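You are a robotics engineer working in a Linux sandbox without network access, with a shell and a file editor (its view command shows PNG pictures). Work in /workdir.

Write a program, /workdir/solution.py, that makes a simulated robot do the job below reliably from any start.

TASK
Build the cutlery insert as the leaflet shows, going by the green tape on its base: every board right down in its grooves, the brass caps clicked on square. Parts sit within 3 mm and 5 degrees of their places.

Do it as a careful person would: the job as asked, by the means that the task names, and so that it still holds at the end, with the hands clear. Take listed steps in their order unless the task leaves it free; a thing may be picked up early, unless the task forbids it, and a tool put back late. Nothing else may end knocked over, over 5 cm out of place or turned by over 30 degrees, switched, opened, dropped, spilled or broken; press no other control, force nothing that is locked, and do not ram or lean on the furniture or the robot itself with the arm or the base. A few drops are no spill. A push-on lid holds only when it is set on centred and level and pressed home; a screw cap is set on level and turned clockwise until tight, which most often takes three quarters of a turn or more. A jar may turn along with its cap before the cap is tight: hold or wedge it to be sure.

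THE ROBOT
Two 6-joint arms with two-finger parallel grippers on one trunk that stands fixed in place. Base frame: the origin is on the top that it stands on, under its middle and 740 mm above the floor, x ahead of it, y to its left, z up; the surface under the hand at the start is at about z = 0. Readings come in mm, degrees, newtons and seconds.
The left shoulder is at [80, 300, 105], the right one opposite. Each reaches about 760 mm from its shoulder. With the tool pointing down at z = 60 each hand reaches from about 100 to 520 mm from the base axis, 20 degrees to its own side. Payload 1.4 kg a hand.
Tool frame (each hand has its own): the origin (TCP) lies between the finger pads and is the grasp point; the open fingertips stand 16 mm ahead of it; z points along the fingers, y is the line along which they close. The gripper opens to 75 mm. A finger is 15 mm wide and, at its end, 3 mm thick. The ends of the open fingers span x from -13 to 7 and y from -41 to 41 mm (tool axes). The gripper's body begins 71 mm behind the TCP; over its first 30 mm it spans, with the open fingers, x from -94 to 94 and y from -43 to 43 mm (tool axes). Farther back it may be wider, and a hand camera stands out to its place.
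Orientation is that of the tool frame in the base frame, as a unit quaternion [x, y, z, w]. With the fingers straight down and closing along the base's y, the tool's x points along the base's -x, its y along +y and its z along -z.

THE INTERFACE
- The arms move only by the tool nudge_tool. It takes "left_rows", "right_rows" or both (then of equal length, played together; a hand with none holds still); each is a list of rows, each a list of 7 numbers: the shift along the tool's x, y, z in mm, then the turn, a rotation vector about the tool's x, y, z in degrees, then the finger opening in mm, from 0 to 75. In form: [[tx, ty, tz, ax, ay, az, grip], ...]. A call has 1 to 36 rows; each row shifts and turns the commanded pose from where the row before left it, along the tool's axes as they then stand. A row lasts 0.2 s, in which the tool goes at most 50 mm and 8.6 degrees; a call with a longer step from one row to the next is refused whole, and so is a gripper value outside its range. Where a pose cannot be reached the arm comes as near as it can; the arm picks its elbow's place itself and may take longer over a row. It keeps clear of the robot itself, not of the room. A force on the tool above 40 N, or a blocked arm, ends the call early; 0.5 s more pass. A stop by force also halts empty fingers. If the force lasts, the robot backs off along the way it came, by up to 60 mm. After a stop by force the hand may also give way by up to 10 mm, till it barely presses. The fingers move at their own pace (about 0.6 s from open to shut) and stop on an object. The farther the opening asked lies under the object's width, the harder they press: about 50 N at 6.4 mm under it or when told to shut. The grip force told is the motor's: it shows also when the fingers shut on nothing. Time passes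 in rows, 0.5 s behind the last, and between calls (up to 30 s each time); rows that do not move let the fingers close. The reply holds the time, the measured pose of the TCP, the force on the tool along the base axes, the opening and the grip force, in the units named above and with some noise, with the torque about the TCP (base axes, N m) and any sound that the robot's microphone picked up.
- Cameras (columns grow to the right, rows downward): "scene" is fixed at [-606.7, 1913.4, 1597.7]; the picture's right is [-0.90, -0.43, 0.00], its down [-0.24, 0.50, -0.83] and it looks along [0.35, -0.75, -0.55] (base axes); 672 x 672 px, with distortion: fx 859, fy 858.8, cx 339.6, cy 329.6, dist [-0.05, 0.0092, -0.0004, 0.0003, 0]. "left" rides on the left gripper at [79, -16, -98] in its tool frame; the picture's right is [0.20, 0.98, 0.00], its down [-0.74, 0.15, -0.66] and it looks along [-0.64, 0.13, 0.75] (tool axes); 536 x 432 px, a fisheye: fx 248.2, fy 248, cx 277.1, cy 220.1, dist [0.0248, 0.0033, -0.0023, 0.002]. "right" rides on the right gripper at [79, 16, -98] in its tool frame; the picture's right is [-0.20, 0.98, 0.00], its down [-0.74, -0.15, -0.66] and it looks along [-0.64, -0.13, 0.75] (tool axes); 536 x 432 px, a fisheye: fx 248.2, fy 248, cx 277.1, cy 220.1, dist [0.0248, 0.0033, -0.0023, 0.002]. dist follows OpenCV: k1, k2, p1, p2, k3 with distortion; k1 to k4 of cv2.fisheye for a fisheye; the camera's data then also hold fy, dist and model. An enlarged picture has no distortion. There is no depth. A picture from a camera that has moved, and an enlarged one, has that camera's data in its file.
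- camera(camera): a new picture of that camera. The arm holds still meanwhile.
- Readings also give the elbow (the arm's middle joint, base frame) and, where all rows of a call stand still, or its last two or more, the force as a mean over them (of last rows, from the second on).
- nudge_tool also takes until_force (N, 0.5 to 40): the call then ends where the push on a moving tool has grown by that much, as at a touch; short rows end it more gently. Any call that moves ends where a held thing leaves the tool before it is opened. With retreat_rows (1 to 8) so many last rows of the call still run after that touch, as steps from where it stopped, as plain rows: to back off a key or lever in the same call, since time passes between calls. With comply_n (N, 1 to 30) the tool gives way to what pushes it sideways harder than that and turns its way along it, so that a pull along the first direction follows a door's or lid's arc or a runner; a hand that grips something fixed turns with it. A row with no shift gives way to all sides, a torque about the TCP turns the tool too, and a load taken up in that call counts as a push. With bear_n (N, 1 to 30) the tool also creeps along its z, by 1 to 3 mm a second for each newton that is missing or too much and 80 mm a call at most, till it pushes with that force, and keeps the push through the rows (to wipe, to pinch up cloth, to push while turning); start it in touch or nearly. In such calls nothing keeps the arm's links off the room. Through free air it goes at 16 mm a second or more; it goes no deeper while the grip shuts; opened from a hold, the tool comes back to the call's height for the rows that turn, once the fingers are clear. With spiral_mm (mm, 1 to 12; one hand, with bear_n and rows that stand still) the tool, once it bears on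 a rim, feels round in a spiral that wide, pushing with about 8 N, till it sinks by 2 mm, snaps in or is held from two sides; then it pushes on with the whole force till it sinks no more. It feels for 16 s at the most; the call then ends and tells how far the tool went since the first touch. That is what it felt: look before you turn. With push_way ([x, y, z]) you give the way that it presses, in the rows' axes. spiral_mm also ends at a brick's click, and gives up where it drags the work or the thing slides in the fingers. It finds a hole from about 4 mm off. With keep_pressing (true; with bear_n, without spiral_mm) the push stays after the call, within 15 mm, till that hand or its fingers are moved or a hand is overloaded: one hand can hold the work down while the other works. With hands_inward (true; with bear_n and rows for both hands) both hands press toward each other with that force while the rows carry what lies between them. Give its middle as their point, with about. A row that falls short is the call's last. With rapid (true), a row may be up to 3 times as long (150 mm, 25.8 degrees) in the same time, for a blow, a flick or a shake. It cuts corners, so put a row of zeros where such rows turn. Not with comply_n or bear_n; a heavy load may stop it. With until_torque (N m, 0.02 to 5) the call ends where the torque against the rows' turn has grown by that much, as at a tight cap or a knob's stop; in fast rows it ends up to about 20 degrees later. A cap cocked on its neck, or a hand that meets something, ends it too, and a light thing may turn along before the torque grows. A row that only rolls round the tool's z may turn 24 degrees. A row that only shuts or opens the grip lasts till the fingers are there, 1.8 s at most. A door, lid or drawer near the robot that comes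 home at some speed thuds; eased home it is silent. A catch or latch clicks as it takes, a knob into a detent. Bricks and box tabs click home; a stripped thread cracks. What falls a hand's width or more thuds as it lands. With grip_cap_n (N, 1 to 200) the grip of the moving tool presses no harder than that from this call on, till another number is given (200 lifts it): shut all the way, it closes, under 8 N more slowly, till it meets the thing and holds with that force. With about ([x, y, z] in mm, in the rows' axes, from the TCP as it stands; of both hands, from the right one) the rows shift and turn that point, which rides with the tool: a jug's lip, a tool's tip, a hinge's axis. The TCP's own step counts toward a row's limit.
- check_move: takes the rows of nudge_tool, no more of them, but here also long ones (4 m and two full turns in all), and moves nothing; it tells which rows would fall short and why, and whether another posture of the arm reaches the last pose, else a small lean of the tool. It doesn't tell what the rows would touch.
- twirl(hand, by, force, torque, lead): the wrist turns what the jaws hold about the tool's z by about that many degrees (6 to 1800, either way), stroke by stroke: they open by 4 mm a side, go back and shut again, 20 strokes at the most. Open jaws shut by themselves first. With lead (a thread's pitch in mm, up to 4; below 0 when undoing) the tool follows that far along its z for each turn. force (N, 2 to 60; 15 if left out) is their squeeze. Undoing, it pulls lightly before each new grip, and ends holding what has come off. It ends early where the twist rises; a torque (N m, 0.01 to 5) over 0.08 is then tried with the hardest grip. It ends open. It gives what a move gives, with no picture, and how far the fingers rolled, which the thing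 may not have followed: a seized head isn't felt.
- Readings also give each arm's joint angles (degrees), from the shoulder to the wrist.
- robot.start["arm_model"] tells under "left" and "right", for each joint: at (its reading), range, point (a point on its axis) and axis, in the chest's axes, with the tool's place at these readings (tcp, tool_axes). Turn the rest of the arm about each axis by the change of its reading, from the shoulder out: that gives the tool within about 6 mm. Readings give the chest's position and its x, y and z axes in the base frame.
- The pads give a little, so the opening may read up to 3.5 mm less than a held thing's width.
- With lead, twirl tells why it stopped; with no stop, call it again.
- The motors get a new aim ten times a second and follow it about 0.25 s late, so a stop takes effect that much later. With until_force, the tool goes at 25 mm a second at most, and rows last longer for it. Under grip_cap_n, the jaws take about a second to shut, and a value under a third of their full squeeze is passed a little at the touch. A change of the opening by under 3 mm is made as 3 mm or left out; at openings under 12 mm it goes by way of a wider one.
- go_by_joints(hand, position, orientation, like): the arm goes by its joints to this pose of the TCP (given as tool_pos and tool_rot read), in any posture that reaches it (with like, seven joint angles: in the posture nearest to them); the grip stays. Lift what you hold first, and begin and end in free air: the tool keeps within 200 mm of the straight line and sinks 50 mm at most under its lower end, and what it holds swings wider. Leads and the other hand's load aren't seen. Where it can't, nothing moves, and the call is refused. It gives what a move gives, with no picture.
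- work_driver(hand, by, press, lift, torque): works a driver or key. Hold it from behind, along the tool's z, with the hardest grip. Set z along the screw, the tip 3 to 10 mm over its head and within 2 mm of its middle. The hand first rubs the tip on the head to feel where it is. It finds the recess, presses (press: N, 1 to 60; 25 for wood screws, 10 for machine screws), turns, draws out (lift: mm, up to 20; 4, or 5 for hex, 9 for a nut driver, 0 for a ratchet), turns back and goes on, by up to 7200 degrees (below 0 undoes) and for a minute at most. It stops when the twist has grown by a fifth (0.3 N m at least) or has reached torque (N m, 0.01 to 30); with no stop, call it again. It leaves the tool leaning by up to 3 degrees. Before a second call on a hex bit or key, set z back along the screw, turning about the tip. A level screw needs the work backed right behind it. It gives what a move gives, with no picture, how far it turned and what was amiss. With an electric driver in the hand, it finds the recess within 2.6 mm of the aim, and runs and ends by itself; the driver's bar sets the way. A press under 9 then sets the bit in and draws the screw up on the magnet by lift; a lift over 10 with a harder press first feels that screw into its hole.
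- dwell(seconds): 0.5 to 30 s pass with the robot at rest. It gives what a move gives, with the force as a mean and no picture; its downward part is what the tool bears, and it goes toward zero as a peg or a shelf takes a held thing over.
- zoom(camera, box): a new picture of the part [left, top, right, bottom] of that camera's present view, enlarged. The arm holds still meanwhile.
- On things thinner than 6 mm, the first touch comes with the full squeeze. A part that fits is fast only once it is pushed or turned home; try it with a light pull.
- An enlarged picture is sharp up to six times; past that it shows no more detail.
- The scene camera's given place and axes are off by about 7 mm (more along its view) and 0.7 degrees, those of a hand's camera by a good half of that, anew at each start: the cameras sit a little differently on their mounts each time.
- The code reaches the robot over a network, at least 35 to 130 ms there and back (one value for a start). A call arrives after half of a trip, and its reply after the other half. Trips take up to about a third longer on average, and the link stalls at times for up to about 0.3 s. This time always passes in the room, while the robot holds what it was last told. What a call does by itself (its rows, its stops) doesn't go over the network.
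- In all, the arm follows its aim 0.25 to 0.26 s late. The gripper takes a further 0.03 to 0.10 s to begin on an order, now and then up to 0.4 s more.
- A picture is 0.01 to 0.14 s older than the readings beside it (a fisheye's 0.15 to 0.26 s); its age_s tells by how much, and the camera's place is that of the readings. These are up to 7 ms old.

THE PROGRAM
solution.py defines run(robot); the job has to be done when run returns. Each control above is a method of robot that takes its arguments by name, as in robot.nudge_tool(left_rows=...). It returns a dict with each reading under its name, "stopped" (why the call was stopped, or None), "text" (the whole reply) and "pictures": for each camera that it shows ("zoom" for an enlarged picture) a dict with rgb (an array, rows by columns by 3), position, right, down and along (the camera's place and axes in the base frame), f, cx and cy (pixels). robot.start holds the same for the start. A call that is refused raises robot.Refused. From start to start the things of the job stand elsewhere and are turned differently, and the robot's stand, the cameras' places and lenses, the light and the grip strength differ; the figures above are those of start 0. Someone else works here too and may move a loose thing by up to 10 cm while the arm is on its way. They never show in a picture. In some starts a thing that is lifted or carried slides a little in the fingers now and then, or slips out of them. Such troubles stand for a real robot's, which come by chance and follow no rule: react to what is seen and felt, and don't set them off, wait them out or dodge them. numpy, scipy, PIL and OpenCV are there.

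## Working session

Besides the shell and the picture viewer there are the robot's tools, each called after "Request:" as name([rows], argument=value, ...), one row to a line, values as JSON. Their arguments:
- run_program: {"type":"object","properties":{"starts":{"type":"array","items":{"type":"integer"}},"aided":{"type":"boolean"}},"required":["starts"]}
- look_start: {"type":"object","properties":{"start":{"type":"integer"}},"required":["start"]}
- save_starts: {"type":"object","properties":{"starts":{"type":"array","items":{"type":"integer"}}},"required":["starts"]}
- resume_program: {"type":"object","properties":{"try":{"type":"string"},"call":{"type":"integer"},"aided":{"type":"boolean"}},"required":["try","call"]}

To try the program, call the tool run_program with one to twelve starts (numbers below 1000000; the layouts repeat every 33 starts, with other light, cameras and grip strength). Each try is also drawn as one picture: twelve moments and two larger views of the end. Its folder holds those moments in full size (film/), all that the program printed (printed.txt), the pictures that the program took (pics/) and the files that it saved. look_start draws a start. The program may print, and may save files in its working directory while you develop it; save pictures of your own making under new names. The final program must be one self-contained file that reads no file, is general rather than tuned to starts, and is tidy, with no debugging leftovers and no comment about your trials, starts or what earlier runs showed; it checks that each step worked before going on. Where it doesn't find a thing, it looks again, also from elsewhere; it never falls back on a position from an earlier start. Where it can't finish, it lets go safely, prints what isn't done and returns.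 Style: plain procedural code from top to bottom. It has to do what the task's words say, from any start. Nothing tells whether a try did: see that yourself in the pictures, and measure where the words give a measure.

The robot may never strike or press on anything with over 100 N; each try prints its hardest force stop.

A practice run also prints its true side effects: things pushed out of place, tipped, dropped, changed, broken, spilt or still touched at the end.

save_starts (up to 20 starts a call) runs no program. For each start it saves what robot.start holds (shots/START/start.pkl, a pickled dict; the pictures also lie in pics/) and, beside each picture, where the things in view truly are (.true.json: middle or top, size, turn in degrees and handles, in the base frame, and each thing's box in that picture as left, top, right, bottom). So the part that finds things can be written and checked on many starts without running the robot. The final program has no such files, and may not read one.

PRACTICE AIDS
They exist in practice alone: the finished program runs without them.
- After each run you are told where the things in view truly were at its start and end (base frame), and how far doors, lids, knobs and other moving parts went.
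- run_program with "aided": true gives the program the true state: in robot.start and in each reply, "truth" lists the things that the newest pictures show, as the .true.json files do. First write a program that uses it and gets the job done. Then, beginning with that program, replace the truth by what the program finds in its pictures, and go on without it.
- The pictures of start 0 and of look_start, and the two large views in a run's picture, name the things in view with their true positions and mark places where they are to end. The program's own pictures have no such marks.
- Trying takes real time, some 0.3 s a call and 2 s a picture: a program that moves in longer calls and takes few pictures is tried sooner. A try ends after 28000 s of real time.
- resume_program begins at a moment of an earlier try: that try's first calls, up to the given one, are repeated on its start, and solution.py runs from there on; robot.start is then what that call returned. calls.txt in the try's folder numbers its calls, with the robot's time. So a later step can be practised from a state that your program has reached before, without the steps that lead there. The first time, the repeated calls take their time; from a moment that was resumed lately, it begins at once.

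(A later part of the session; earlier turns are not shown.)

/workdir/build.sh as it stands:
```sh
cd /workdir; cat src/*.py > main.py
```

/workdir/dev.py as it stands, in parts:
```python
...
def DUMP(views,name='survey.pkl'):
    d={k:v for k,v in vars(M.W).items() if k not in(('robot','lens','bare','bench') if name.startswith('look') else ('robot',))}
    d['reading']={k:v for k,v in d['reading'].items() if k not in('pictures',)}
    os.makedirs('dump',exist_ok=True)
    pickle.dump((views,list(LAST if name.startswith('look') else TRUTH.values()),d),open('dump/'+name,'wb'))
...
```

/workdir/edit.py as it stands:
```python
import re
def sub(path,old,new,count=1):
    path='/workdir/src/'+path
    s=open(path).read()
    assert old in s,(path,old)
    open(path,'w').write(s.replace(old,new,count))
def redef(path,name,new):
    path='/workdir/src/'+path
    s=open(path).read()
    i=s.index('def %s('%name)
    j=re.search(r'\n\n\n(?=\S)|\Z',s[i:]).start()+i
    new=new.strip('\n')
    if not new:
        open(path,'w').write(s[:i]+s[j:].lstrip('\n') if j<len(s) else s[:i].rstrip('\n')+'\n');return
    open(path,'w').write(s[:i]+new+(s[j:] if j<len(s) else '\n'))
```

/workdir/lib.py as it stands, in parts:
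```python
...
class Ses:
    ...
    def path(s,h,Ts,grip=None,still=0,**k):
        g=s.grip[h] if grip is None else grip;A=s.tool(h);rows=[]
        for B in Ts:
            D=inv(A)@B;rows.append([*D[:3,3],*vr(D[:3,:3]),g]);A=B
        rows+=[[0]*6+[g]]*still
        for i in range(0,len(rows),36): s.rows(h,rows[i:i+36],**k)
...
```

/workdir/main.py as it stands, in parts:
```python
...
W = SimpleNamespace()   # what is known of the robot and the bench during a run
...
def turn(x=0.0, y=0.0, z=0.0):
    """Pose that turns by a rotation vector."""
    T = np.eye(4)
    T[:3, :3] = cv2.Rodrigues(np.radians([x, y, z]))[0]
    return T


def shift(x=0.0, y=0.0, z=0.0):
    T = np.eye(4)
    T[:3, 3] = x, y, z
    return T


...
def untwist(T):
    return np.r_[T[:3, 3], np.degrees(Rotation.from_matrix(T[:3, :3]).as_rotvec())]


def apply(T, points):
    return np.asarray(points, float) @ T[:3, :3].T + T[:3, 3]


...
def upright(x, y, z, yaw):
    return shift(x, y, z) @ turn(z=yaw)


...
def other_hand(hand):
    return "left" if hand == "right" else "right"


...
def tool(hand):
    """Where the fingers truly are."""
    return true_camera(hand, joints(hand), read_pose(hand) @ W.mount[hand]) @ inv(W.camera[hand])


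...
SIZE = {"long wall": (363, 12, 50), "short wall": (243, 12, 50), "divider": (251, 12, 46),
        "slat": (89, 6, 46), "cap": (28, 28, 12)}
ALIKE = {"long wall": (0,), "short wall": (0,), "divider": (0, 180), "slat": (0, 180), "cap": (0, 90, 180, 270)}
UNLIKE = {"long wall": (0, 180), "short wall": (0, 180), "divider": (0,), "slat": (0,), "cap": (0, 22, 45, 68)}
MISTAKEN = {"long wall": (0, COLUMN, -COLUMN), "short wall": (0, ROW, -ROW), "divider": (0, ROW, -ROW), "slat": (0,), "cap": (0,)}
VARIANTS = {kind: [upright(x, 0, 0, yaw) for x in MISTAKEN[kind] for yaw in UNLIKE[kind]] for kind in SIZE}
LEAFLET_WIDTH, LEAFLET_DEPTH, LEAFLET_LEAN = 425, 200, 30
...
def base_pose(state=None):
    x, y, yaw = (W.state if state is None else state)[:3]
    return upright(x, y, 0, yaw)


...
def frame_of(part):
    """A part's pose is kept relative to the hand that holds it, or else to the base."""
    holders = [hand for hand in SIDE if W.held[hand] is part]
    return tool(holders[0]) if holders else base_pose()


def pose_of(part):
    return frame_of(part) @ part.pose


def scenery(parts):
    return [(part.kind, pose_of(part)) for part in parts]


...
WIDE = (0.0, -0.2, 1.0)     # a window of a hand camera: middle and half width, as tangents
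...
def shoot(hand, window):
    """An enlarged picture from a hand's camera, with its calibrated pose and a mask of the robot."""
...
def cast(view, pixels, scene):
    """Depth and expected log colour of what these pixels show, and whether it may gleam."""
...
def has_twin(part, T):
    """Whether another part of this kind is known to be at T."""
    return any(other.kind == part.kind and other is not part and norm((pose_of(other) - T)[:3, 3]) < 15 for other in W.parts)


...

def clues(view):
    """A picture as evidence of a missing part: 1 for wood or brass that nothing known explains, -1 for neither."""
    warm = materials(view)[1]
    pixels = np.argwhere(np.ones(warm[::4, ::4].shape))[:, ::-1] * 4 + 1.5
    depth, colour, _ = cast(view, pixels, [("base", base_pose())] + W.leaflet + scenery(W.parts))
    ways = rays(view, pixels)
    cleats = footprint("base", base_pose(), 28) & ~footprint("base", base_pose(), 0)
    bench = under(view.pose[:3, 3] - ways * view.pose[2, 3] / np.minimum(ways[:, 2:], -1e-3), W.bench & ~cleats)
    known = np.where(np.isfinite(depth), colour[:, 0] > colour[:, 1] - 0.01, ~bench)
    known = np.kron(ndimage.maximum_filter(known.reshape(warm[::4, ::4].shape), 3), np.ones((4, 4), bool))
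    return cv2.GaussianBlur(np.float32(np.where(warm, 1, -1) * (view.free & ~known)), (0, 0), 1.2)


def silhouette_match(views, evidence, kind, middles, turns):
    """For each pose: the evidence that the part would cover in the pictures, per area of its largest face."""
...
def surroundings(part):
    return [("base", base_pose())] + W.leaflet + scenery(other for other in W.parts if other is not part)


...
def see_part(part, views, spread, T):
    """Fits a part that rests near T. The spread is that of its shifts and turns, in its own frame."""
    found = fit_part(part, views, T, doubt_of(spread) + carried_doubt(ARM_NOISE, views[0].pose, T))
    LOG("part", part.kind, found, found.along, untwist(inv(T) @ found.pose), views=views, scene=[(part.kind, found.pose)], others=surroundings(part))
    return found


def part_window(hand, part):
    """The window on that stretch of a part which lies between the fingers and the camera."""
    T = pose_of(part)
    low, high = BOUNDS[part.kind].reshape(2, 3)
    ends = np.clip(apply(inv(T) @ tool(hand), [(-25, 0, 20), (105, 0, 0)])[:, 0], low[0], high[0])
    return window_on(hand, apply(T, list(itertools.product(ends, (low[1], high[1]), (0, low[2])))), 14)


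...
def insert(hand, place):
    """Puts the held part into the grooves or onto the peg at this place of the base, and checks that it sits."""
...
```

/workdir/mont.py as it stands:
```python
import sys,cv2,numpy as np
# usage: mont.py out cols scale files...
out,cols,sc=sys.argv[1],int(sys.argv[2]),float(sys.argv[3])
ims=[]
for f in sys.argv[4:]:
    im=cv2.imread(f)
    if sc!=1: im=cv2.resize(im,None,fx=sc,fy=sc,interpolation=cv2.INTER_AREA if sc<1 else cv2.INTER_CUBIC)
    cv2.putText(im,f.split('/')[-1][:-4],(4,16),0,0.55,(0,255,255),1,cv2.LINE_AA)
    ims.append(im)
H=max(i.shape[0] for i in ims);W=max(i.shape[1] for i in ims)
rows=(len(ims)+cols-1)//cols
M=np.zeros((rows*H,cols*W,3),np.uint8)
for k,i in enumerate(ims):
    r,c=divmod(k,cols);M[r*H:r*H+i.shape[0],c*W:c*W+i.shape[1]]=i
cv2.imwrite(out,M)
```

View /tmp/m.jpg

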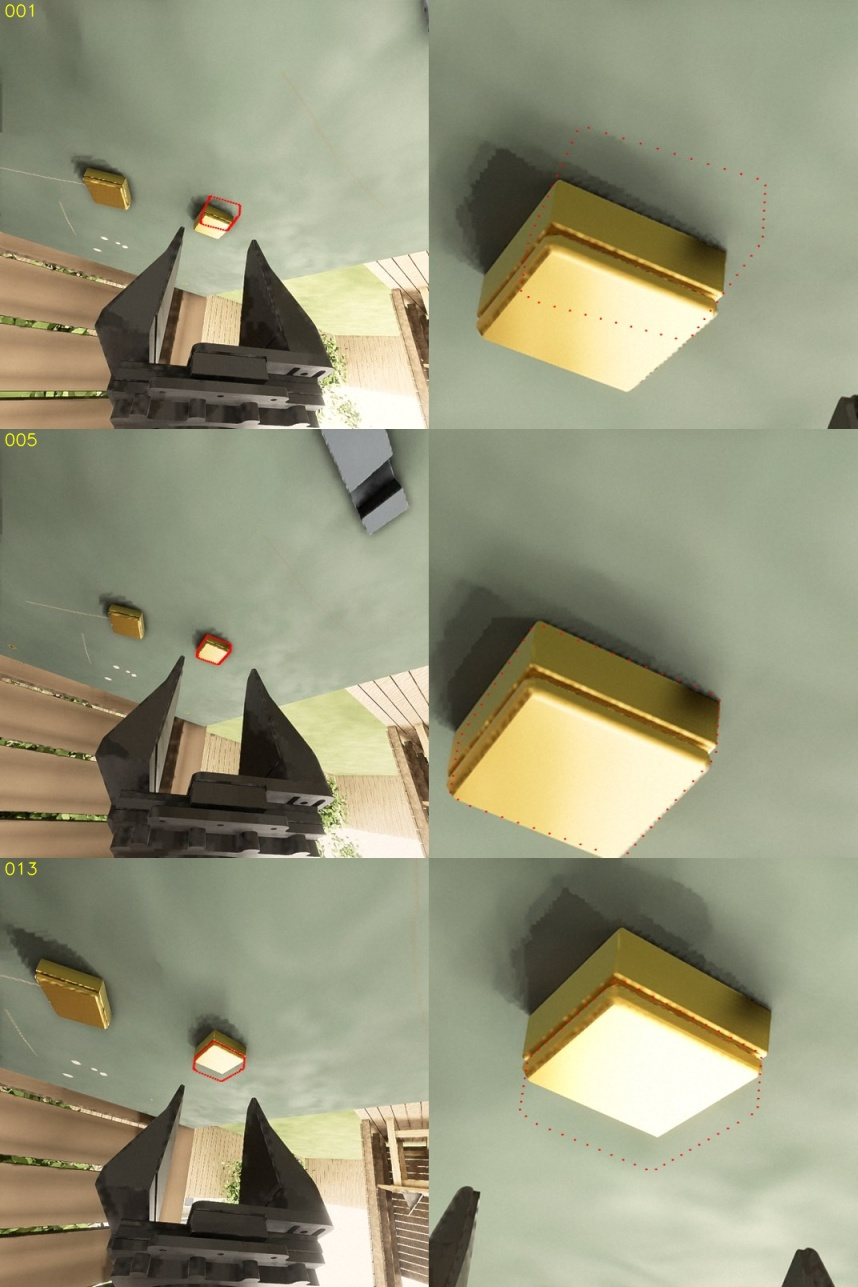

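```bash
cd /workdir; cp -r src src_027; cat > /tmp/e1.py <<'EOF'
import sys; sys.path.insert(0,'/workdir')
from edit import *
sub('56_fallen.py','''def clues(view):
    """A picture as evidence of a missing part: 1 for wood or brass that nothing known explains, -1 for neither."""''','''def clues(view, part=None):
    """A picture as evidence of a part: 1 for wood or brass that nothing else explains, -1 for neither."""''')
sub('56_fallen.py','''cast(view, pixels, [("base", base_pose())] + W.leaflet + scenery(W.parts))''','''cast(view, pixels, surroundings(part))''')
redef('60_handle.py','locate','''
def outlined(part, views):
    """The pose, near the known one, at which a resting cap covers the most brass in these pictures."""
    T = pose_of(part)
    middle, evidence = apply(T, (0, 0, -SIZE["cap"][2] / 2)), [clues(view, part) for view in views]
    best = np.zeros(3)
    for step in (4, 1):
        trials = best + step * np.array(list(itertools.product(range(-6, 7), range(-6, 7), range(-12, 13, 2))))
        turns = Rotation.from_euler("z", trials[:, 2:], degrees=True).as_matrix() @ T[:3, :3]
        score = silhouette_match(views, evidence, "cap", middle + trials * (1, 1, 0), turns)
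        best = trials[np.argmax(score - 0.001 * norm(trials * (1, 1, 0.2), axis=1))]
    return upright(*middle + best * (1, 1, 0), best[2]) @ shift(*-middle) @ T


def locate(hand, part, spread, variants):
    """Finds a part near its known pose, or one of these variants of it. Gives how far it was off, or None."""
    T = pose_of(part)
    views = [shoot(hand, WIDE), shoot(hand, part_window(hand, part))]
    DUMP(views, "lookat%d.pkl" % W.reading["t"])
    fits = [see_part(part, views, spread, T @ variant) for variant in variants]
    if part.kind == "cap" and part is not W.held[other_hand(hand)]:
        fits.append(see_part(part, views, (2, 2, 1.5, 1, 1, 3), outlined(part, views)))
    found = fits[np.argmax([found.quality + 0.1 * (found is fits[0]) for found in fits])]
    if found.quality < 0.28 or has_twin(part, found.pose):
        return None
    pose = min((found.pose @ turn(z=yaw) for yaw in ALIKE[part.kind]), key=lambda pose: norm(untwist(inv(T) @ pose)[3:]))
    part.pose = inv(frame_of(part)) @ pose
    return untwist(inv(T) @ pose)
''')
sub('20_parts.py','''VARIANTS = {kind: [upright(x, 0, 0, yaw) for x in MISTAKEN[kind] for yaw in UNLIKE[kind]] for kind in SIZE}''','''VARIANTS = {kind: [upright(x, 0, 0, yaw) for x in MISTAKEN[kind] for yaw in (0, 180)[:1 + ("wall" in kind)]] for kind in SIZE}''')
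EOF
python /tmp/e1.py; sh build.sh
cat > /tmp/c1.py <<'EOF'
import sys; sys.path.insert(0,'/workdir')
import main,pickle,cv2,numpy as np,dev,os,glob,time
from main import *
os.makedirs('/tmp/o/c',exist_ok=True);os.chdir('/tmp/o/c');open('log.txt','w')
for f in sys.argv[1:]:
    V,TR,Wd=pickle.load(open(f,'rb'))
    ck=sorted(glob.glob(os.path.dirname(f)+'/../ck/*.pkl')) or ['/workdir/runs/024_start3/ck/0895.pkl']
    K=pickle.load(open(ck[-1],'rb'));vars(W).update(K);vars(W).update(Wd)
    hand=V[0].hand
    part=min(W.parts,key=lambda p:norm(pose_of(p)[:3,3]-apply(tool(hand),(0,0,50))))
    if part.kind!='cap': continue
    it=iter(V);main.shoot=lambda *a:next(it);main.DUMP=lambda *a:None
    t=time.time();c=locate(hand,part,(7,7,2,1,1,8),VARIANTS['cap']);print(f[-30:],c,'%.1f'%(time.time()-t),[l.split('share')[1][:5] for l in open('log.txt').read().split('\n')[-3:-1]])
EOF
python /tmp/c1.py /workdir/runs/027_start3/dump/lookat*.pkl $(ls /workdir/runs/024_start[36]/dump/lookat*.pkl)
```

```text
027_start3/dump/lookat1734.pkl [12.09  0.49  1.46 -0.12 -0.02 -7.84] 0.3 [' 0.24', ' 0.64']
027_start3/dump/lookat1741.pkl [ 4.5   1.23  1.51  0.16 -0.24 -1.12] 0.2 [' 0.90', ' 0.82']
027_start3/dump/lookat1746.pkl [ 5.8   3.2   2.29  0.05 -0.59 -1.37] 0.2 [' 0.94', ' 0.89']
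027_start3/dump/lookat1750.pkl [-1.01  1.55  1.24  0.29 -0.32 -0.21] 0.2 [' 0.91', ' 0.92']
027_start3/dump/lookat1756.pkl [ 6.4   1.67  2.42  0.09 -0.46 -0.6 ] 0.2 [' 0.81', ' 0.75']
027_start3/dump/lookat1760.pkl [ 4.87  1.75  1.05 -0.13 -0.26 -2.28] 0.2 [' 0.67', ' 0.63']
027_start3/dump/lookat1763.pkl [-0.03  2.37  0.95  0.35 -0.6   0.42] 0.2 [' 0.65', ' 0.85']
027_start3/dump/lookat1774.pkl [ 1.36  2.14  0.76  0.19 -0.46  0.44] 0.2 [' 0.62', ' 0.86']
027_start3/dump/lookat1778.pkl [ 2.81  2.35  0.48  0.33 -0.46  0.81] 0.2 [' 0.79', ' 0.95']
027_start3/dump/lookat1781.pkl [ 1.52  2.71  0.7   0.12 -0.51  0.91] 0.2 [' 0.81', ' 0.92']
027_start3/dump/lookat1792.pkl [ 7.23  1.35  1.69  0.02 -0.79 -1.71] 0.2 [' 0.89', ' 0.89']
027_start3/dump/lookat1798.pkl [ 4.27  0.6   1.11  0.21 -0.18 -1.3 ] 0.2 [' 0.99', ' 0.99']
027_start3/dump/lookat1801.pkl [ 1.9  -0.05 -0.88  0.35 -0.06 -0.35] 0.2 [' 0.93', ' 0.93']
024_start3/dump/lookat1718.pkl [ 3.   -6.63 -1.28 -0.08 -0.14  6.88] 0.4 [' 0.92', ' 0.91']
024_start3/dump/lookat1722.pkl [ 0.27 -0.51 -0.75 -0.39 -0.06  0.26] 0.4 [' 0.95', ' 0.95']
024_start6/dump/lookat1052.pkl [ 4.04  4.61  0.41  0.28 -0.05 -2.79] 0.4 [' 0.94', ' 0.94']
024_start6/dump/lookat1055.pkl [-0.27  0.24  0.39 -0.13 -0.17 -0.28] 0.2 [' 0.99', ' 0.98']
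024_start6/dump/lookat1106.pkl [ 3.65  1.26  3.47  0.29 -0.49  1.33] 0.2 [' 0.99', ' 0.99']
024_start6/dump/lookat1109.pkl [-1.85 -0.48 -0.71  0.04 -0.38 -0.26] 0.2 [' 0.99', ' 0.99']
024_start6/dump/lookat1183.pkl [-6.74  0.32 -4.95  0.32  1.23 -1.54] 0.2 [' 0.61', ' 0.96']
024_start6/dump/lookat1186.pkl [-3.52 -0.71 -3.84  0.06  0.81 -2.83] 0.2 [' 0.62', ' 0.95']
```

```bash
cd /workdir; python mont.py /tmp/m.jpg 2 0.55 /tmp/o/c/ov/00[2].jpg /tmp/o/c/ov/009.jpg /tmp/o/c/ov/01[0126].jpg /tmp/o/c/ov/014.jpg /tmp/o/c/ov/040.jpg
```

```text
(no output)
```

View /tmp/m.jpg

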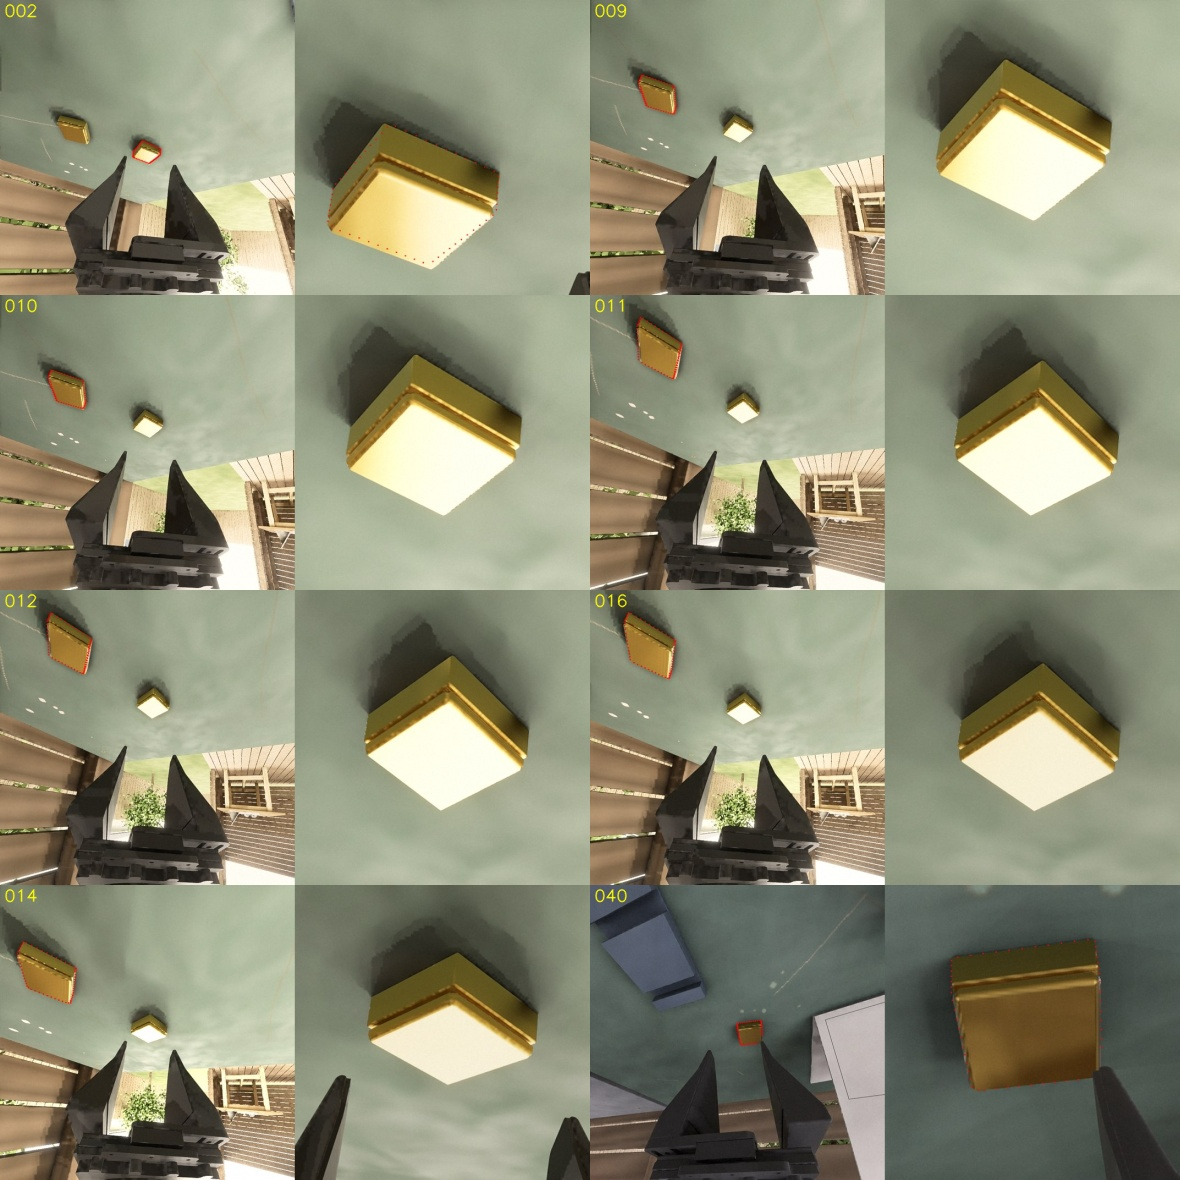

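```bash
cd /workdir; cat > /tmp/c1.py <<'EOF'
import sys; sys.path.insert(0,'/workdir')
import main,pickle,cv2,numpy as np,dev,os,glob,time,copy
from main import *
os.makedirs('/tmp/o/c',exist_ok=True);os.chdir('/tmp/o/c');open('log.txt','w')
K=pickle.load(open('/workdir/runs/024_start3/ck/0895.pkl','rb'))
for f in sorted(glob.glob('/workdir/runs/027_start3/dump/lookat*.pkl')):
    V,TR,Wd=pickle.load(open(f,'rb'))
    vars(W).update(K);vars(W).update(Wd);W.parts=copy.deepcopy(K['parts'])
    hand=V[0].hand
    part=min((p for p in W.parts if p.kind=='cap'),key=lambda p:norm(pose_of(p)[:2,3]-(564,630)))
    T=pose_of(part);O=outlined(part,V)
    dev.LOG('o',views=V,scene=[('cap',O)])
    r=[]
    for sp in ((2,2,1.5,1,1,3),(3,3,4,1,1,3)):
        F=see_part(part,V,sp,O);r+=[round(F.quality,2),untwist(inv(T)@F.pose)]
    print(f[-8:],untwist(inv(T)@O),*r)
EOF
python /tmp/c1.py;  python mont.py /tmp/m.jpg 3 0.45 /tmp/o/c/ov/00[1-3].jpg /tmp/o/c/ov/01[0-2].jpg /tmp/o/c/ov/019.jpg /tmp/o/c/ov/02[01].jpg
```

```text
1734.pkl [12.97  0.89  0.    0.    0.   -8.  ] 0.48 [12.09  0.49  1.46 -0.12 -0.02 -7.84] 0.79 [ 9.05 -0.74  4.39  0.46 -0.21 -5.3 ]
1741.pkl [10.75  0.58  0.    0.    0.   -6.  ] 0.55 [10.37  0.68  0.71  0.01 -0.16 -6.14] 0.77 [ 7.48 -0.36  3.77  0.44 -0.06 -5.  ]
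1746.pkl [11.72  3.42  0.    0.    0.   -6.  ] 0.54 [ 9.7   2.59  2.73  0.15 -0.17 -6.98] 0.83 [ 8.25  1.51  4.52  0.81 -0.13 -4.46]
1750.pkl [ 5.06 -0.66  0.    0.    0.   -6.  ] 0.78 [ 3.5  -1.55  2.44  0.48 -0.09 -5.11] 0.82 [ 3.16 -1.8   2.7   0.79  0.14 -4.63]
1756.pkl [11.72  3.42  0.    0.    0.   -6.  ] 0.31 [11.9   2.74  0.41  0.11  0.13 -7.69] 0.29 [11.72  2.64  0.55  0.17  0.22 -7.5 ]
1760.pkl [ 8.23  2.49  0.    0.    0.   -4.  ] 0.8 [ 6.25  1.06  3.89  1.   -0.44 -4.69] 0.78 [ 6.13  0.96  4.03  0.94 -0.35 -4.65]
1763.pkl [ 6.02  2.19  0.    0.    0.   -4.  ] 0.47 [ 5.23  1.57  0.87  0.1  -0.34 -4.84] 0.8 [ 2.49 -0.32  3.43  0.95 -0.35 -4.35]
1774.pkl [ 5.39  3.45  0.    0.    0.   -4.  ] 0.82 [ 3.02  1.94  3.08  0.82 -0.39 -2.97] 0.79 [ 2.89  1.82  3.24  0.85 -0.27 -2.97]
1778.pkl [ 6.03  5.35  0.    0.    0.   -4.  ] 0.88 [ 4.09  3.35  2.91  0.75 -0.29 -2.84] 0.92 [ 3.47  2.74  3.5   0.8  -0.45 -3.54]
1781.pkl [ 5.09  5.67  0.    0.    0.   -2.  ] 0.46 [ 4.16  4.47  1.25 -0.05 -0.43 -3.1 ] 0.84 [ 2.04  2.4   3.69  0.82 -0.27 -2.81]
1792.pkl [11.14 14.18  0.    0.    0.   -6.  ] 0.42 [11.33 14.04  0.39  0.03  0.06 -4.49] 0.42 [11.07 13.68  0.6   0.05  0.11 -4.45]
1798.pkl [ 7.3   5.97  0.    0.    0.   -4.  ] 0.84 [ 4.7   4.68  2.76  0.16 -1.31 -3.35] 0.84 [ 3.99  4.49  3.25  0.4  -0.98 -2.99]
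1801.pkl [ 1.6   4.74  0.    0.    0.   -4.  ] 0.9 [ 1.17  3.71  1.31  0.49 -1.11 -3.2 ] 0.87 [ 1.    3.68  1.41  0.44 -0.92 -3.07]
```

View /tmp/m.jpg

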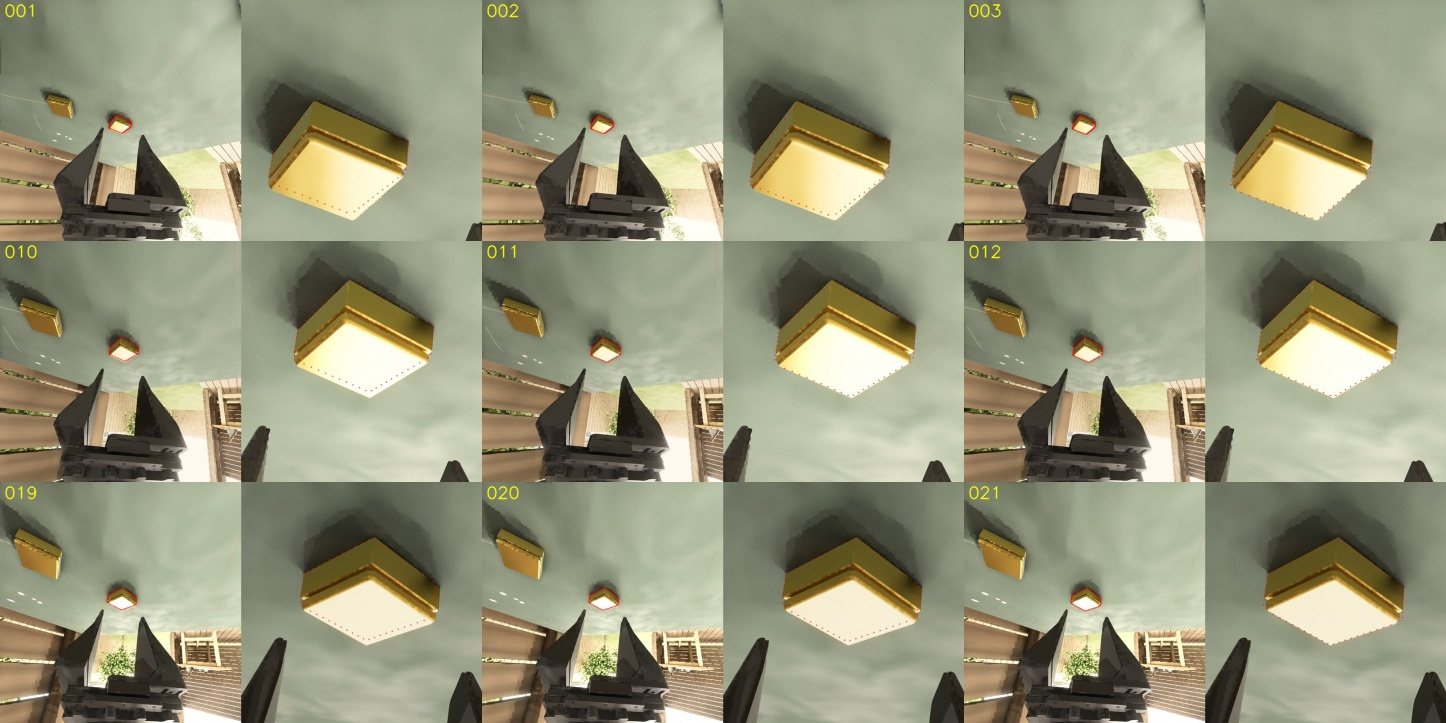

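```bash
cd /workdir; sed -i 's/for sp in ((2,2,1.5,1,1,3),(3,3,4,1,1,3)):/for sp in ((4,4,4,1,1,4),(6,6,5,1,1,4)):/' /tmp/c1.py; python /tmp/c1.py;  python mont.py /tmp/m.jpg 2 0.6 /tmp/o/c/ov/01[34].jpg /tmp/o/c/ov/03[12].jpg
```

```text
1734.pkl [12.97  0.89  0.    0.    0.   -8.  ] 0.82 [ 8.81 -0.86  4.56  0.53 -0.11 -5.14] 0.83 [ 8.21 -1.17  5.02  1.01  0.15 -4.52]
1741.pkl [10.75  0.58  0.    0.    0.   -6.  ] 0.75 [ 6.73 -0.75  4.46  1.09  0.19 -4.37] 0.74 [ 6.88 -0.65  4.3   0.8   0.06 -4.56]
1746.pkl [11.72  3.42  0.    0.    0.   -6.  ] 0.83 [ 8.25  1.53  4.53  0.68 -0.17 -4.59] 0.81 [ 8.16  1.49  4.31  1.29 -0.76 -5.24]
1750.pkl [ 5.06 -0.66  0.    0.    0.   -6.  ] 0.8 [ 3.12 -1.81  2.75  0.71  0.01 -4.77] 0.83 [ 2.79 -2.07  3.05  1.16 -0.   -4.24]
1756.pkl [11.72  3.42  0.    0.    0.   -6.  ] 0.47 [ 8.46  1.59  2.85  0.05 -0.   -7.63] 0.51 [ 6.07  0.05  4.75  1.06  0.14 -3.99]
1760.pkl [ 8.23  2.49  0.    0.    0.   -4.  ] 0.81 [ 6.1   0.94  4.06  0.84 -0.34 -4.68] 0.78 [ 6.08  0.93  4.09  0.89 -0.33 -4.7 ]
1763.pkl [ 6.02  2.19  0.    0.    0.   -4.  ] 0.81 [ 2.46 -0.33  3.44  0.94 -0.39 -4.46] 0.79 [ 2.35 -0.38  3.49  1.03 -0.58 -4.61]
1774.pkl [ 5.39  3.45  0.    0.    0.   -4.  ] 0.79 [ 2.87  1.81  3.26  0.74 -0.25 -3.01] 0.79 [ 2.82  1.75  3.33  0.94 -0.25 -2.96]
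1778.pkl [ 6.03  5.35  0.    0.    0.   -4.  ] 0.92 [ 2.93  2.21  3.91  0.5  -0.42 -4.39] 0.92 [ 2.85  2.09  3.98  0.5  -0.33 -4.37]
1781.pkl [ 5.09  5.67  0.    0.    0.   -2.  ] 0.84 [ 1.78  2.22  3.86  0.78 -0.58 -3.46] 0.84 [ 1.72  2.12  3.93  0.93 -0.52 -3.42]
1792.pkl [11.14 14.18  0.    0.    0.   -6.  ] 0.42 [10.79 13.32  0.82  0.13  0.06 -4.47] 0.69 [ 5.85  7.17  4.95  0.28 -0.93 -5.06]
1798.pkl [ 7.3   5.97  0.    0.    0.   -4.  ] 0.92 [ 3.93  4.49  3.28  0.41 -1.   -3.03] 0.88 [ 3.8   4.42  3.4   0.67 -1.19 -3.03]
1801.pkl [ 1.6   4.74  0.    0.    0.   -4.  ] 0.9 [ 1.03  3.72  1.39  0.38 -0.89 -3.16] 0.88 [ 0.93  3.63  1.47  0.67 -1.03 -3.11]
```

View /tmp/m.jpg

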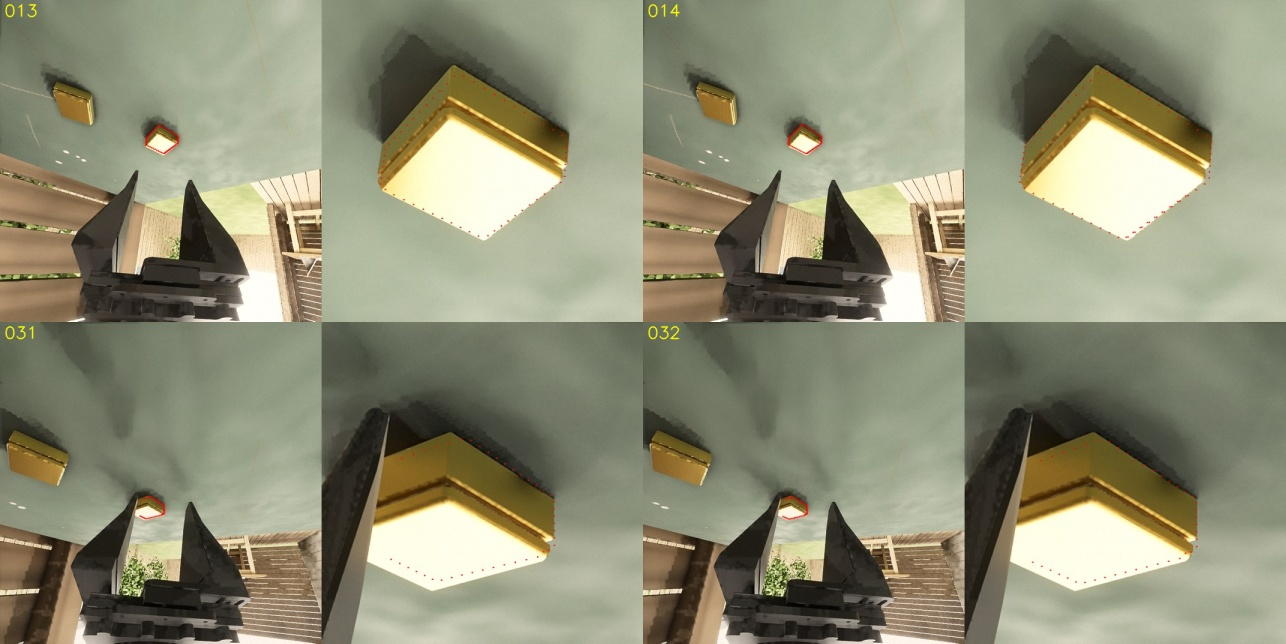

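```bash
cd /workdir; cat > /tmp/e1.py <<'EOF'
import sys; sys.path.insert(0,'/workdir')
from edit import *
redef('60_handle.py','outlined','''
def outlined(part, views):
    """The pose, near the known one, at which a resting cap covers the most brass in the pictures from one place."""
    T = pose_of(part)
    middle, evidence = apply(T, (0, 0, -SIZE["cap"][2] / 2)), [clues(view, part) for view in views]
    line_of_sight = middle - views[0].pose[:3, 3]
    moves = np.array([(12, 0, 0, 0), (0, 12, 0, 0), (*6 * line_of_sight / line_of_sight[2], 0), (0, 0, 0, 25)])
    best = np.zeros(4)
    for scale in 0.75 ** np.arange(11):
        trials = np.vstack([best, best + W.chance.normal(0, scale, (400, 4)) @ moves])
        turns = Rotation.from_euler("z", trials[:, 3:], degrees=True).as_matrix() @ T[:3, :3]
        score = silhouette_match(views, evidence, "cap", middle + trials[:, :3], turns)
        score *= (norm(line_of_sight) / norm(line_of_sight + trials[:, :3], axis=1)) ** 2
        best = trials[np.argmax(score - np.square(trials / (80, 80, 35, 500)).sum(1))]
    return upright(*middle + best[:3], best[3]) @ shift(*-middle) @ T
''')
sub('60_handle.py','''        fits.append(see_part(part, views, (2, 2, 1.5, 1, 1, 3), outlined(part, views)))''','''        fits.insert(0, see_part(part, views, (3, 3, 3, 1, 1, 3), outlined(part, views)))''')
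EOF
python /tmp/e1.py; sh build.sh; sed -i 's/for sp in ((4,4,4,1,1,4),(6,6,5,1,1,4)):/for sp in ((3,3,3,1,1,3),(2,2,2,1,1,3)):/' /tmp/c1.py; time python /tmp/c1.py
```

```text
1734.pkl [ 7.61 -1.24  4.33  0.    0.   -4.47] 0.8 [ 7.95 -1.29  5.21  1.17  0.26 -4.2 ] 0.82 [ 8.02 -1.24  5.15  1.02  0.19 -4.27]
1741.pkl [ 8.46 -0.04  1.51  0.    0.   -5.92] 0.75 [ 7.13 -0.54  4.11  0.69  0.   -4.79] 0.79 [ 7.71 -0.25  3.55  0.3  -0.23 -5.17]
1746.pkl [ 8.65  1.76  2.86  0.    0.   -5.11] 0.81 [ 8.06  1.41  4.33  1.43 -0.78 -4.78] 0.83 [ 8.12  1.41  4.65  0.79 -0.04 -4.49]
1750.pkl [ 2.42 -2.05  2.19  0.    0.   -5.97] 0.83 [ 2.74 -2.11  3.08  1.22  0.01 -4.13] 0.82 [ 2.86 -1.99  2.98  0.87 -0.04 -4.55]
1756.pkl [ 6.12  0.25  4.54  0.    0.   -5.82] 0.5 [ 5.97 -0.01  4.86  1.    0.16 -4.02] 0.51 [ 5.97  0.02  4.87  0.81  0.1  -4.11]
1760.pkl [ 5.7   0.33  3.38  0.    0.   -4.98] 0.8 [ 6.04  0.85  4.12  1.07 -0.33 -4.49] 0.8 [ 6.04  0.89  4.13  0.85 -0.33 -4.68]
1763.pkl [ 0.19 -2.17  4.33  0.    0.   -5.74] 0.8 [ 2.24 -0.43  3.53  1.   -0.76 -4.94] 0.83 [ 1.81 -0.9   3.86  0.63 -0.33 -5.48]
1774.pkl [ 2.03  1.01  2.91  0.    0.   -3.49] 0.79 [ 2.8   1.73  3.35  0.91 -0.21 -2.99] 0.78 [ 2.77  1.7   3.38  0.81 -0.18 -3.02]
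1778.pkl [ 1.67  0.74  4.18  0.    0.   -4.33] 0.91 [ 2.75  1.97  4.08  0.47 -0.33 -4.41] 0.92 [ 2.73  1.92  4.1   0.61 -0.33 -4.31]
1781.pkl [ 1.3   1.17  3.5   0.    0.   -3.85] 0.85 [ 1.6   1.91  4.04  0.91 -0.38 -3.57] 0.85 [ 1.45  1.62  4.17  0.94 -0.32 -3.47]
1792.pkl [ 3.05  3.21  5.8   0.    0.   -4.42] 0.83 [ 3.18  3.29  6.8   0.41  0.   -3.95] 0.83 [ 3.15  3.3   6.87  0.56 -0.41 -3.77]
1798.pkl [ 3.23  5.41  2.77  0.    0.   -2.9 ] 0.91 [ 3.7   4.43  3.43  0.55 -1.1  -2.93] 0.92 [ 3.68  4.47  3.43  0.4  -0.95 -2.98]
1801.pkl [-0.87  4.37  1.59  0.    0.   -2.71] 0.92 [ 0.8   3.6   1.55  0.7  -0.95 -3.  ] 0.89 [ 0.72  3.67  1.59  0.45 -0.76 -3.12]
real	0m3.551s
user	0m3.612s
sys	0m0.121s
```

```bash
cd /workdir; for r in 021_start2 022_start2 024_start3; do echo == $r; grep -B3 "STOP" runs/$r/log.txt | sed 's/ sd \[[^]]*\]//; s/  */ /g' | cut -c1-170; done; ls runs | tail -22 | tr '\n' ' '
```

```text
== 021_start2
681 [115] part short wall share 1.00 n 335 0.86 [-0.19 -0.4 -0.25 0.21 -0.08 0.04]
684 down [-1.4 0.15 -1.18 -0.17 -0.6 -0.07] F [-0.2 0.4 0.9] 32.30 
685 shut [-1.16 0.35 -0.82 -0.31 -0.48 -0.4 ] F [0.2 0.7 0.9] 11.50 
687 STOP stopped in row 6 (left hand): the held thing left the tool; the commanded pose is now the measured one [] [-19.5 6. 103.3 62.6 86.6 -20.3] [323.05 404.11 95.31] 
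--
1010 down [-0.12 -0.04 -1.02 -0.15 -0.03 0.27] F [0.4 0.3 0.1] 26.40 
1012 shut [-0.07 0.06 -0.62 -0.15 -0.03 0.27] F [-0.3 0.5 0.8] 5.10 
1014 [239] held slat share 0.87 n 39 0.74 [ 0.96 -0.9 -0.45 -0.1 -0.32 -0.55] [(0.71)]
1016 STOP stopped in row 6 (right hand): the held thing left the tool; the commanded pose is now the measured one [] [-10.2 -0.6 101.5 71.8 93.8 67.5] [ 339.57 -323.1 134
== 022_start2
== 024_start3
330 [036] part long wall share 0.99 n 294 0.65 [-0.11 -0.29 -0.42 -0.1 -0.06 -0.05]
332 down [ 0.42 -0.4 0.34 0.04 -0.15 0.06] F [-0.4 0.1 -0.4] 31.70 
334 shut [ 0.42 -0.41 0.64 -0.08 -0.15 0.07] F [0.3 0. 1.3] 11.70 
335 STOP stopped in row 5 (left hand): the held thing left the tool; the commanded pose is now the measured one [] [-20.1 11.7 98. 66.9 90.1 -18.9] [319.72 425.33 91.6 ] 
--
574 down [ 0.53 0.61 0.35 0.09 -0.04 0.23] F [-1. -0.1 0.7] 32.00 
576 shut [0.74 0.74 0.43 0.03 0.06 0.23] F [-0.5 -0.4 0.3] 11.40 
578 [146] held short wall share 0.93 n 114 0.53 [-0.23 1.52 -1.78 -0.41 0.43 -0.13] [(0.75)]
581 STOP stopped in row 9 (left hand): the held thing left the tool; the commanded pose is now the measured one [] [ 16.7 5.6 96.7 74.8 85.4 -61.4] [340.68 256.66 126.41]
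--
880 [241] part divider share 0.89 n 414 0.59 [ 0.54 0.31 0.12 -0.01 -0.12 0.01]
883 down [-1.57 -0.56 -4.72 0.25 -0.13 -0.25] F [ 0.9 -0.4 0. ] 32.50 
884 shut [-0.87 -0.32 -3.83 0.16 -0.13 -0.12] F [ 0.3 -0.1 0.7] 11.40 
887 STOP stopped in row 6 (left hand): the held thing left the tool; the commanded pose is now the measured one [] [ 59.7 47.2 42.5 76.1 108. 59.3] [ 335.61 -101.8 99.74]
016_start10 016_start17 016_start19 016_start7 017_start2 017_start7 018_start13 018_start2 018_start3 018_start7 019_start2 020_start2 021_start2 021_start3 022_start0 022_start5 023_start2 024_start3 024_start6 025_start3 026_start3 027_start3 grep: runs/022_start2/log.txt: No such file or directory
```

```bash
cd /workdir; python mont.py /tmp/m.jpg 2 0.8 runs/027_start3/under0.jpg runs/027_start3/under1.jpg
```

```text
(no output)
```

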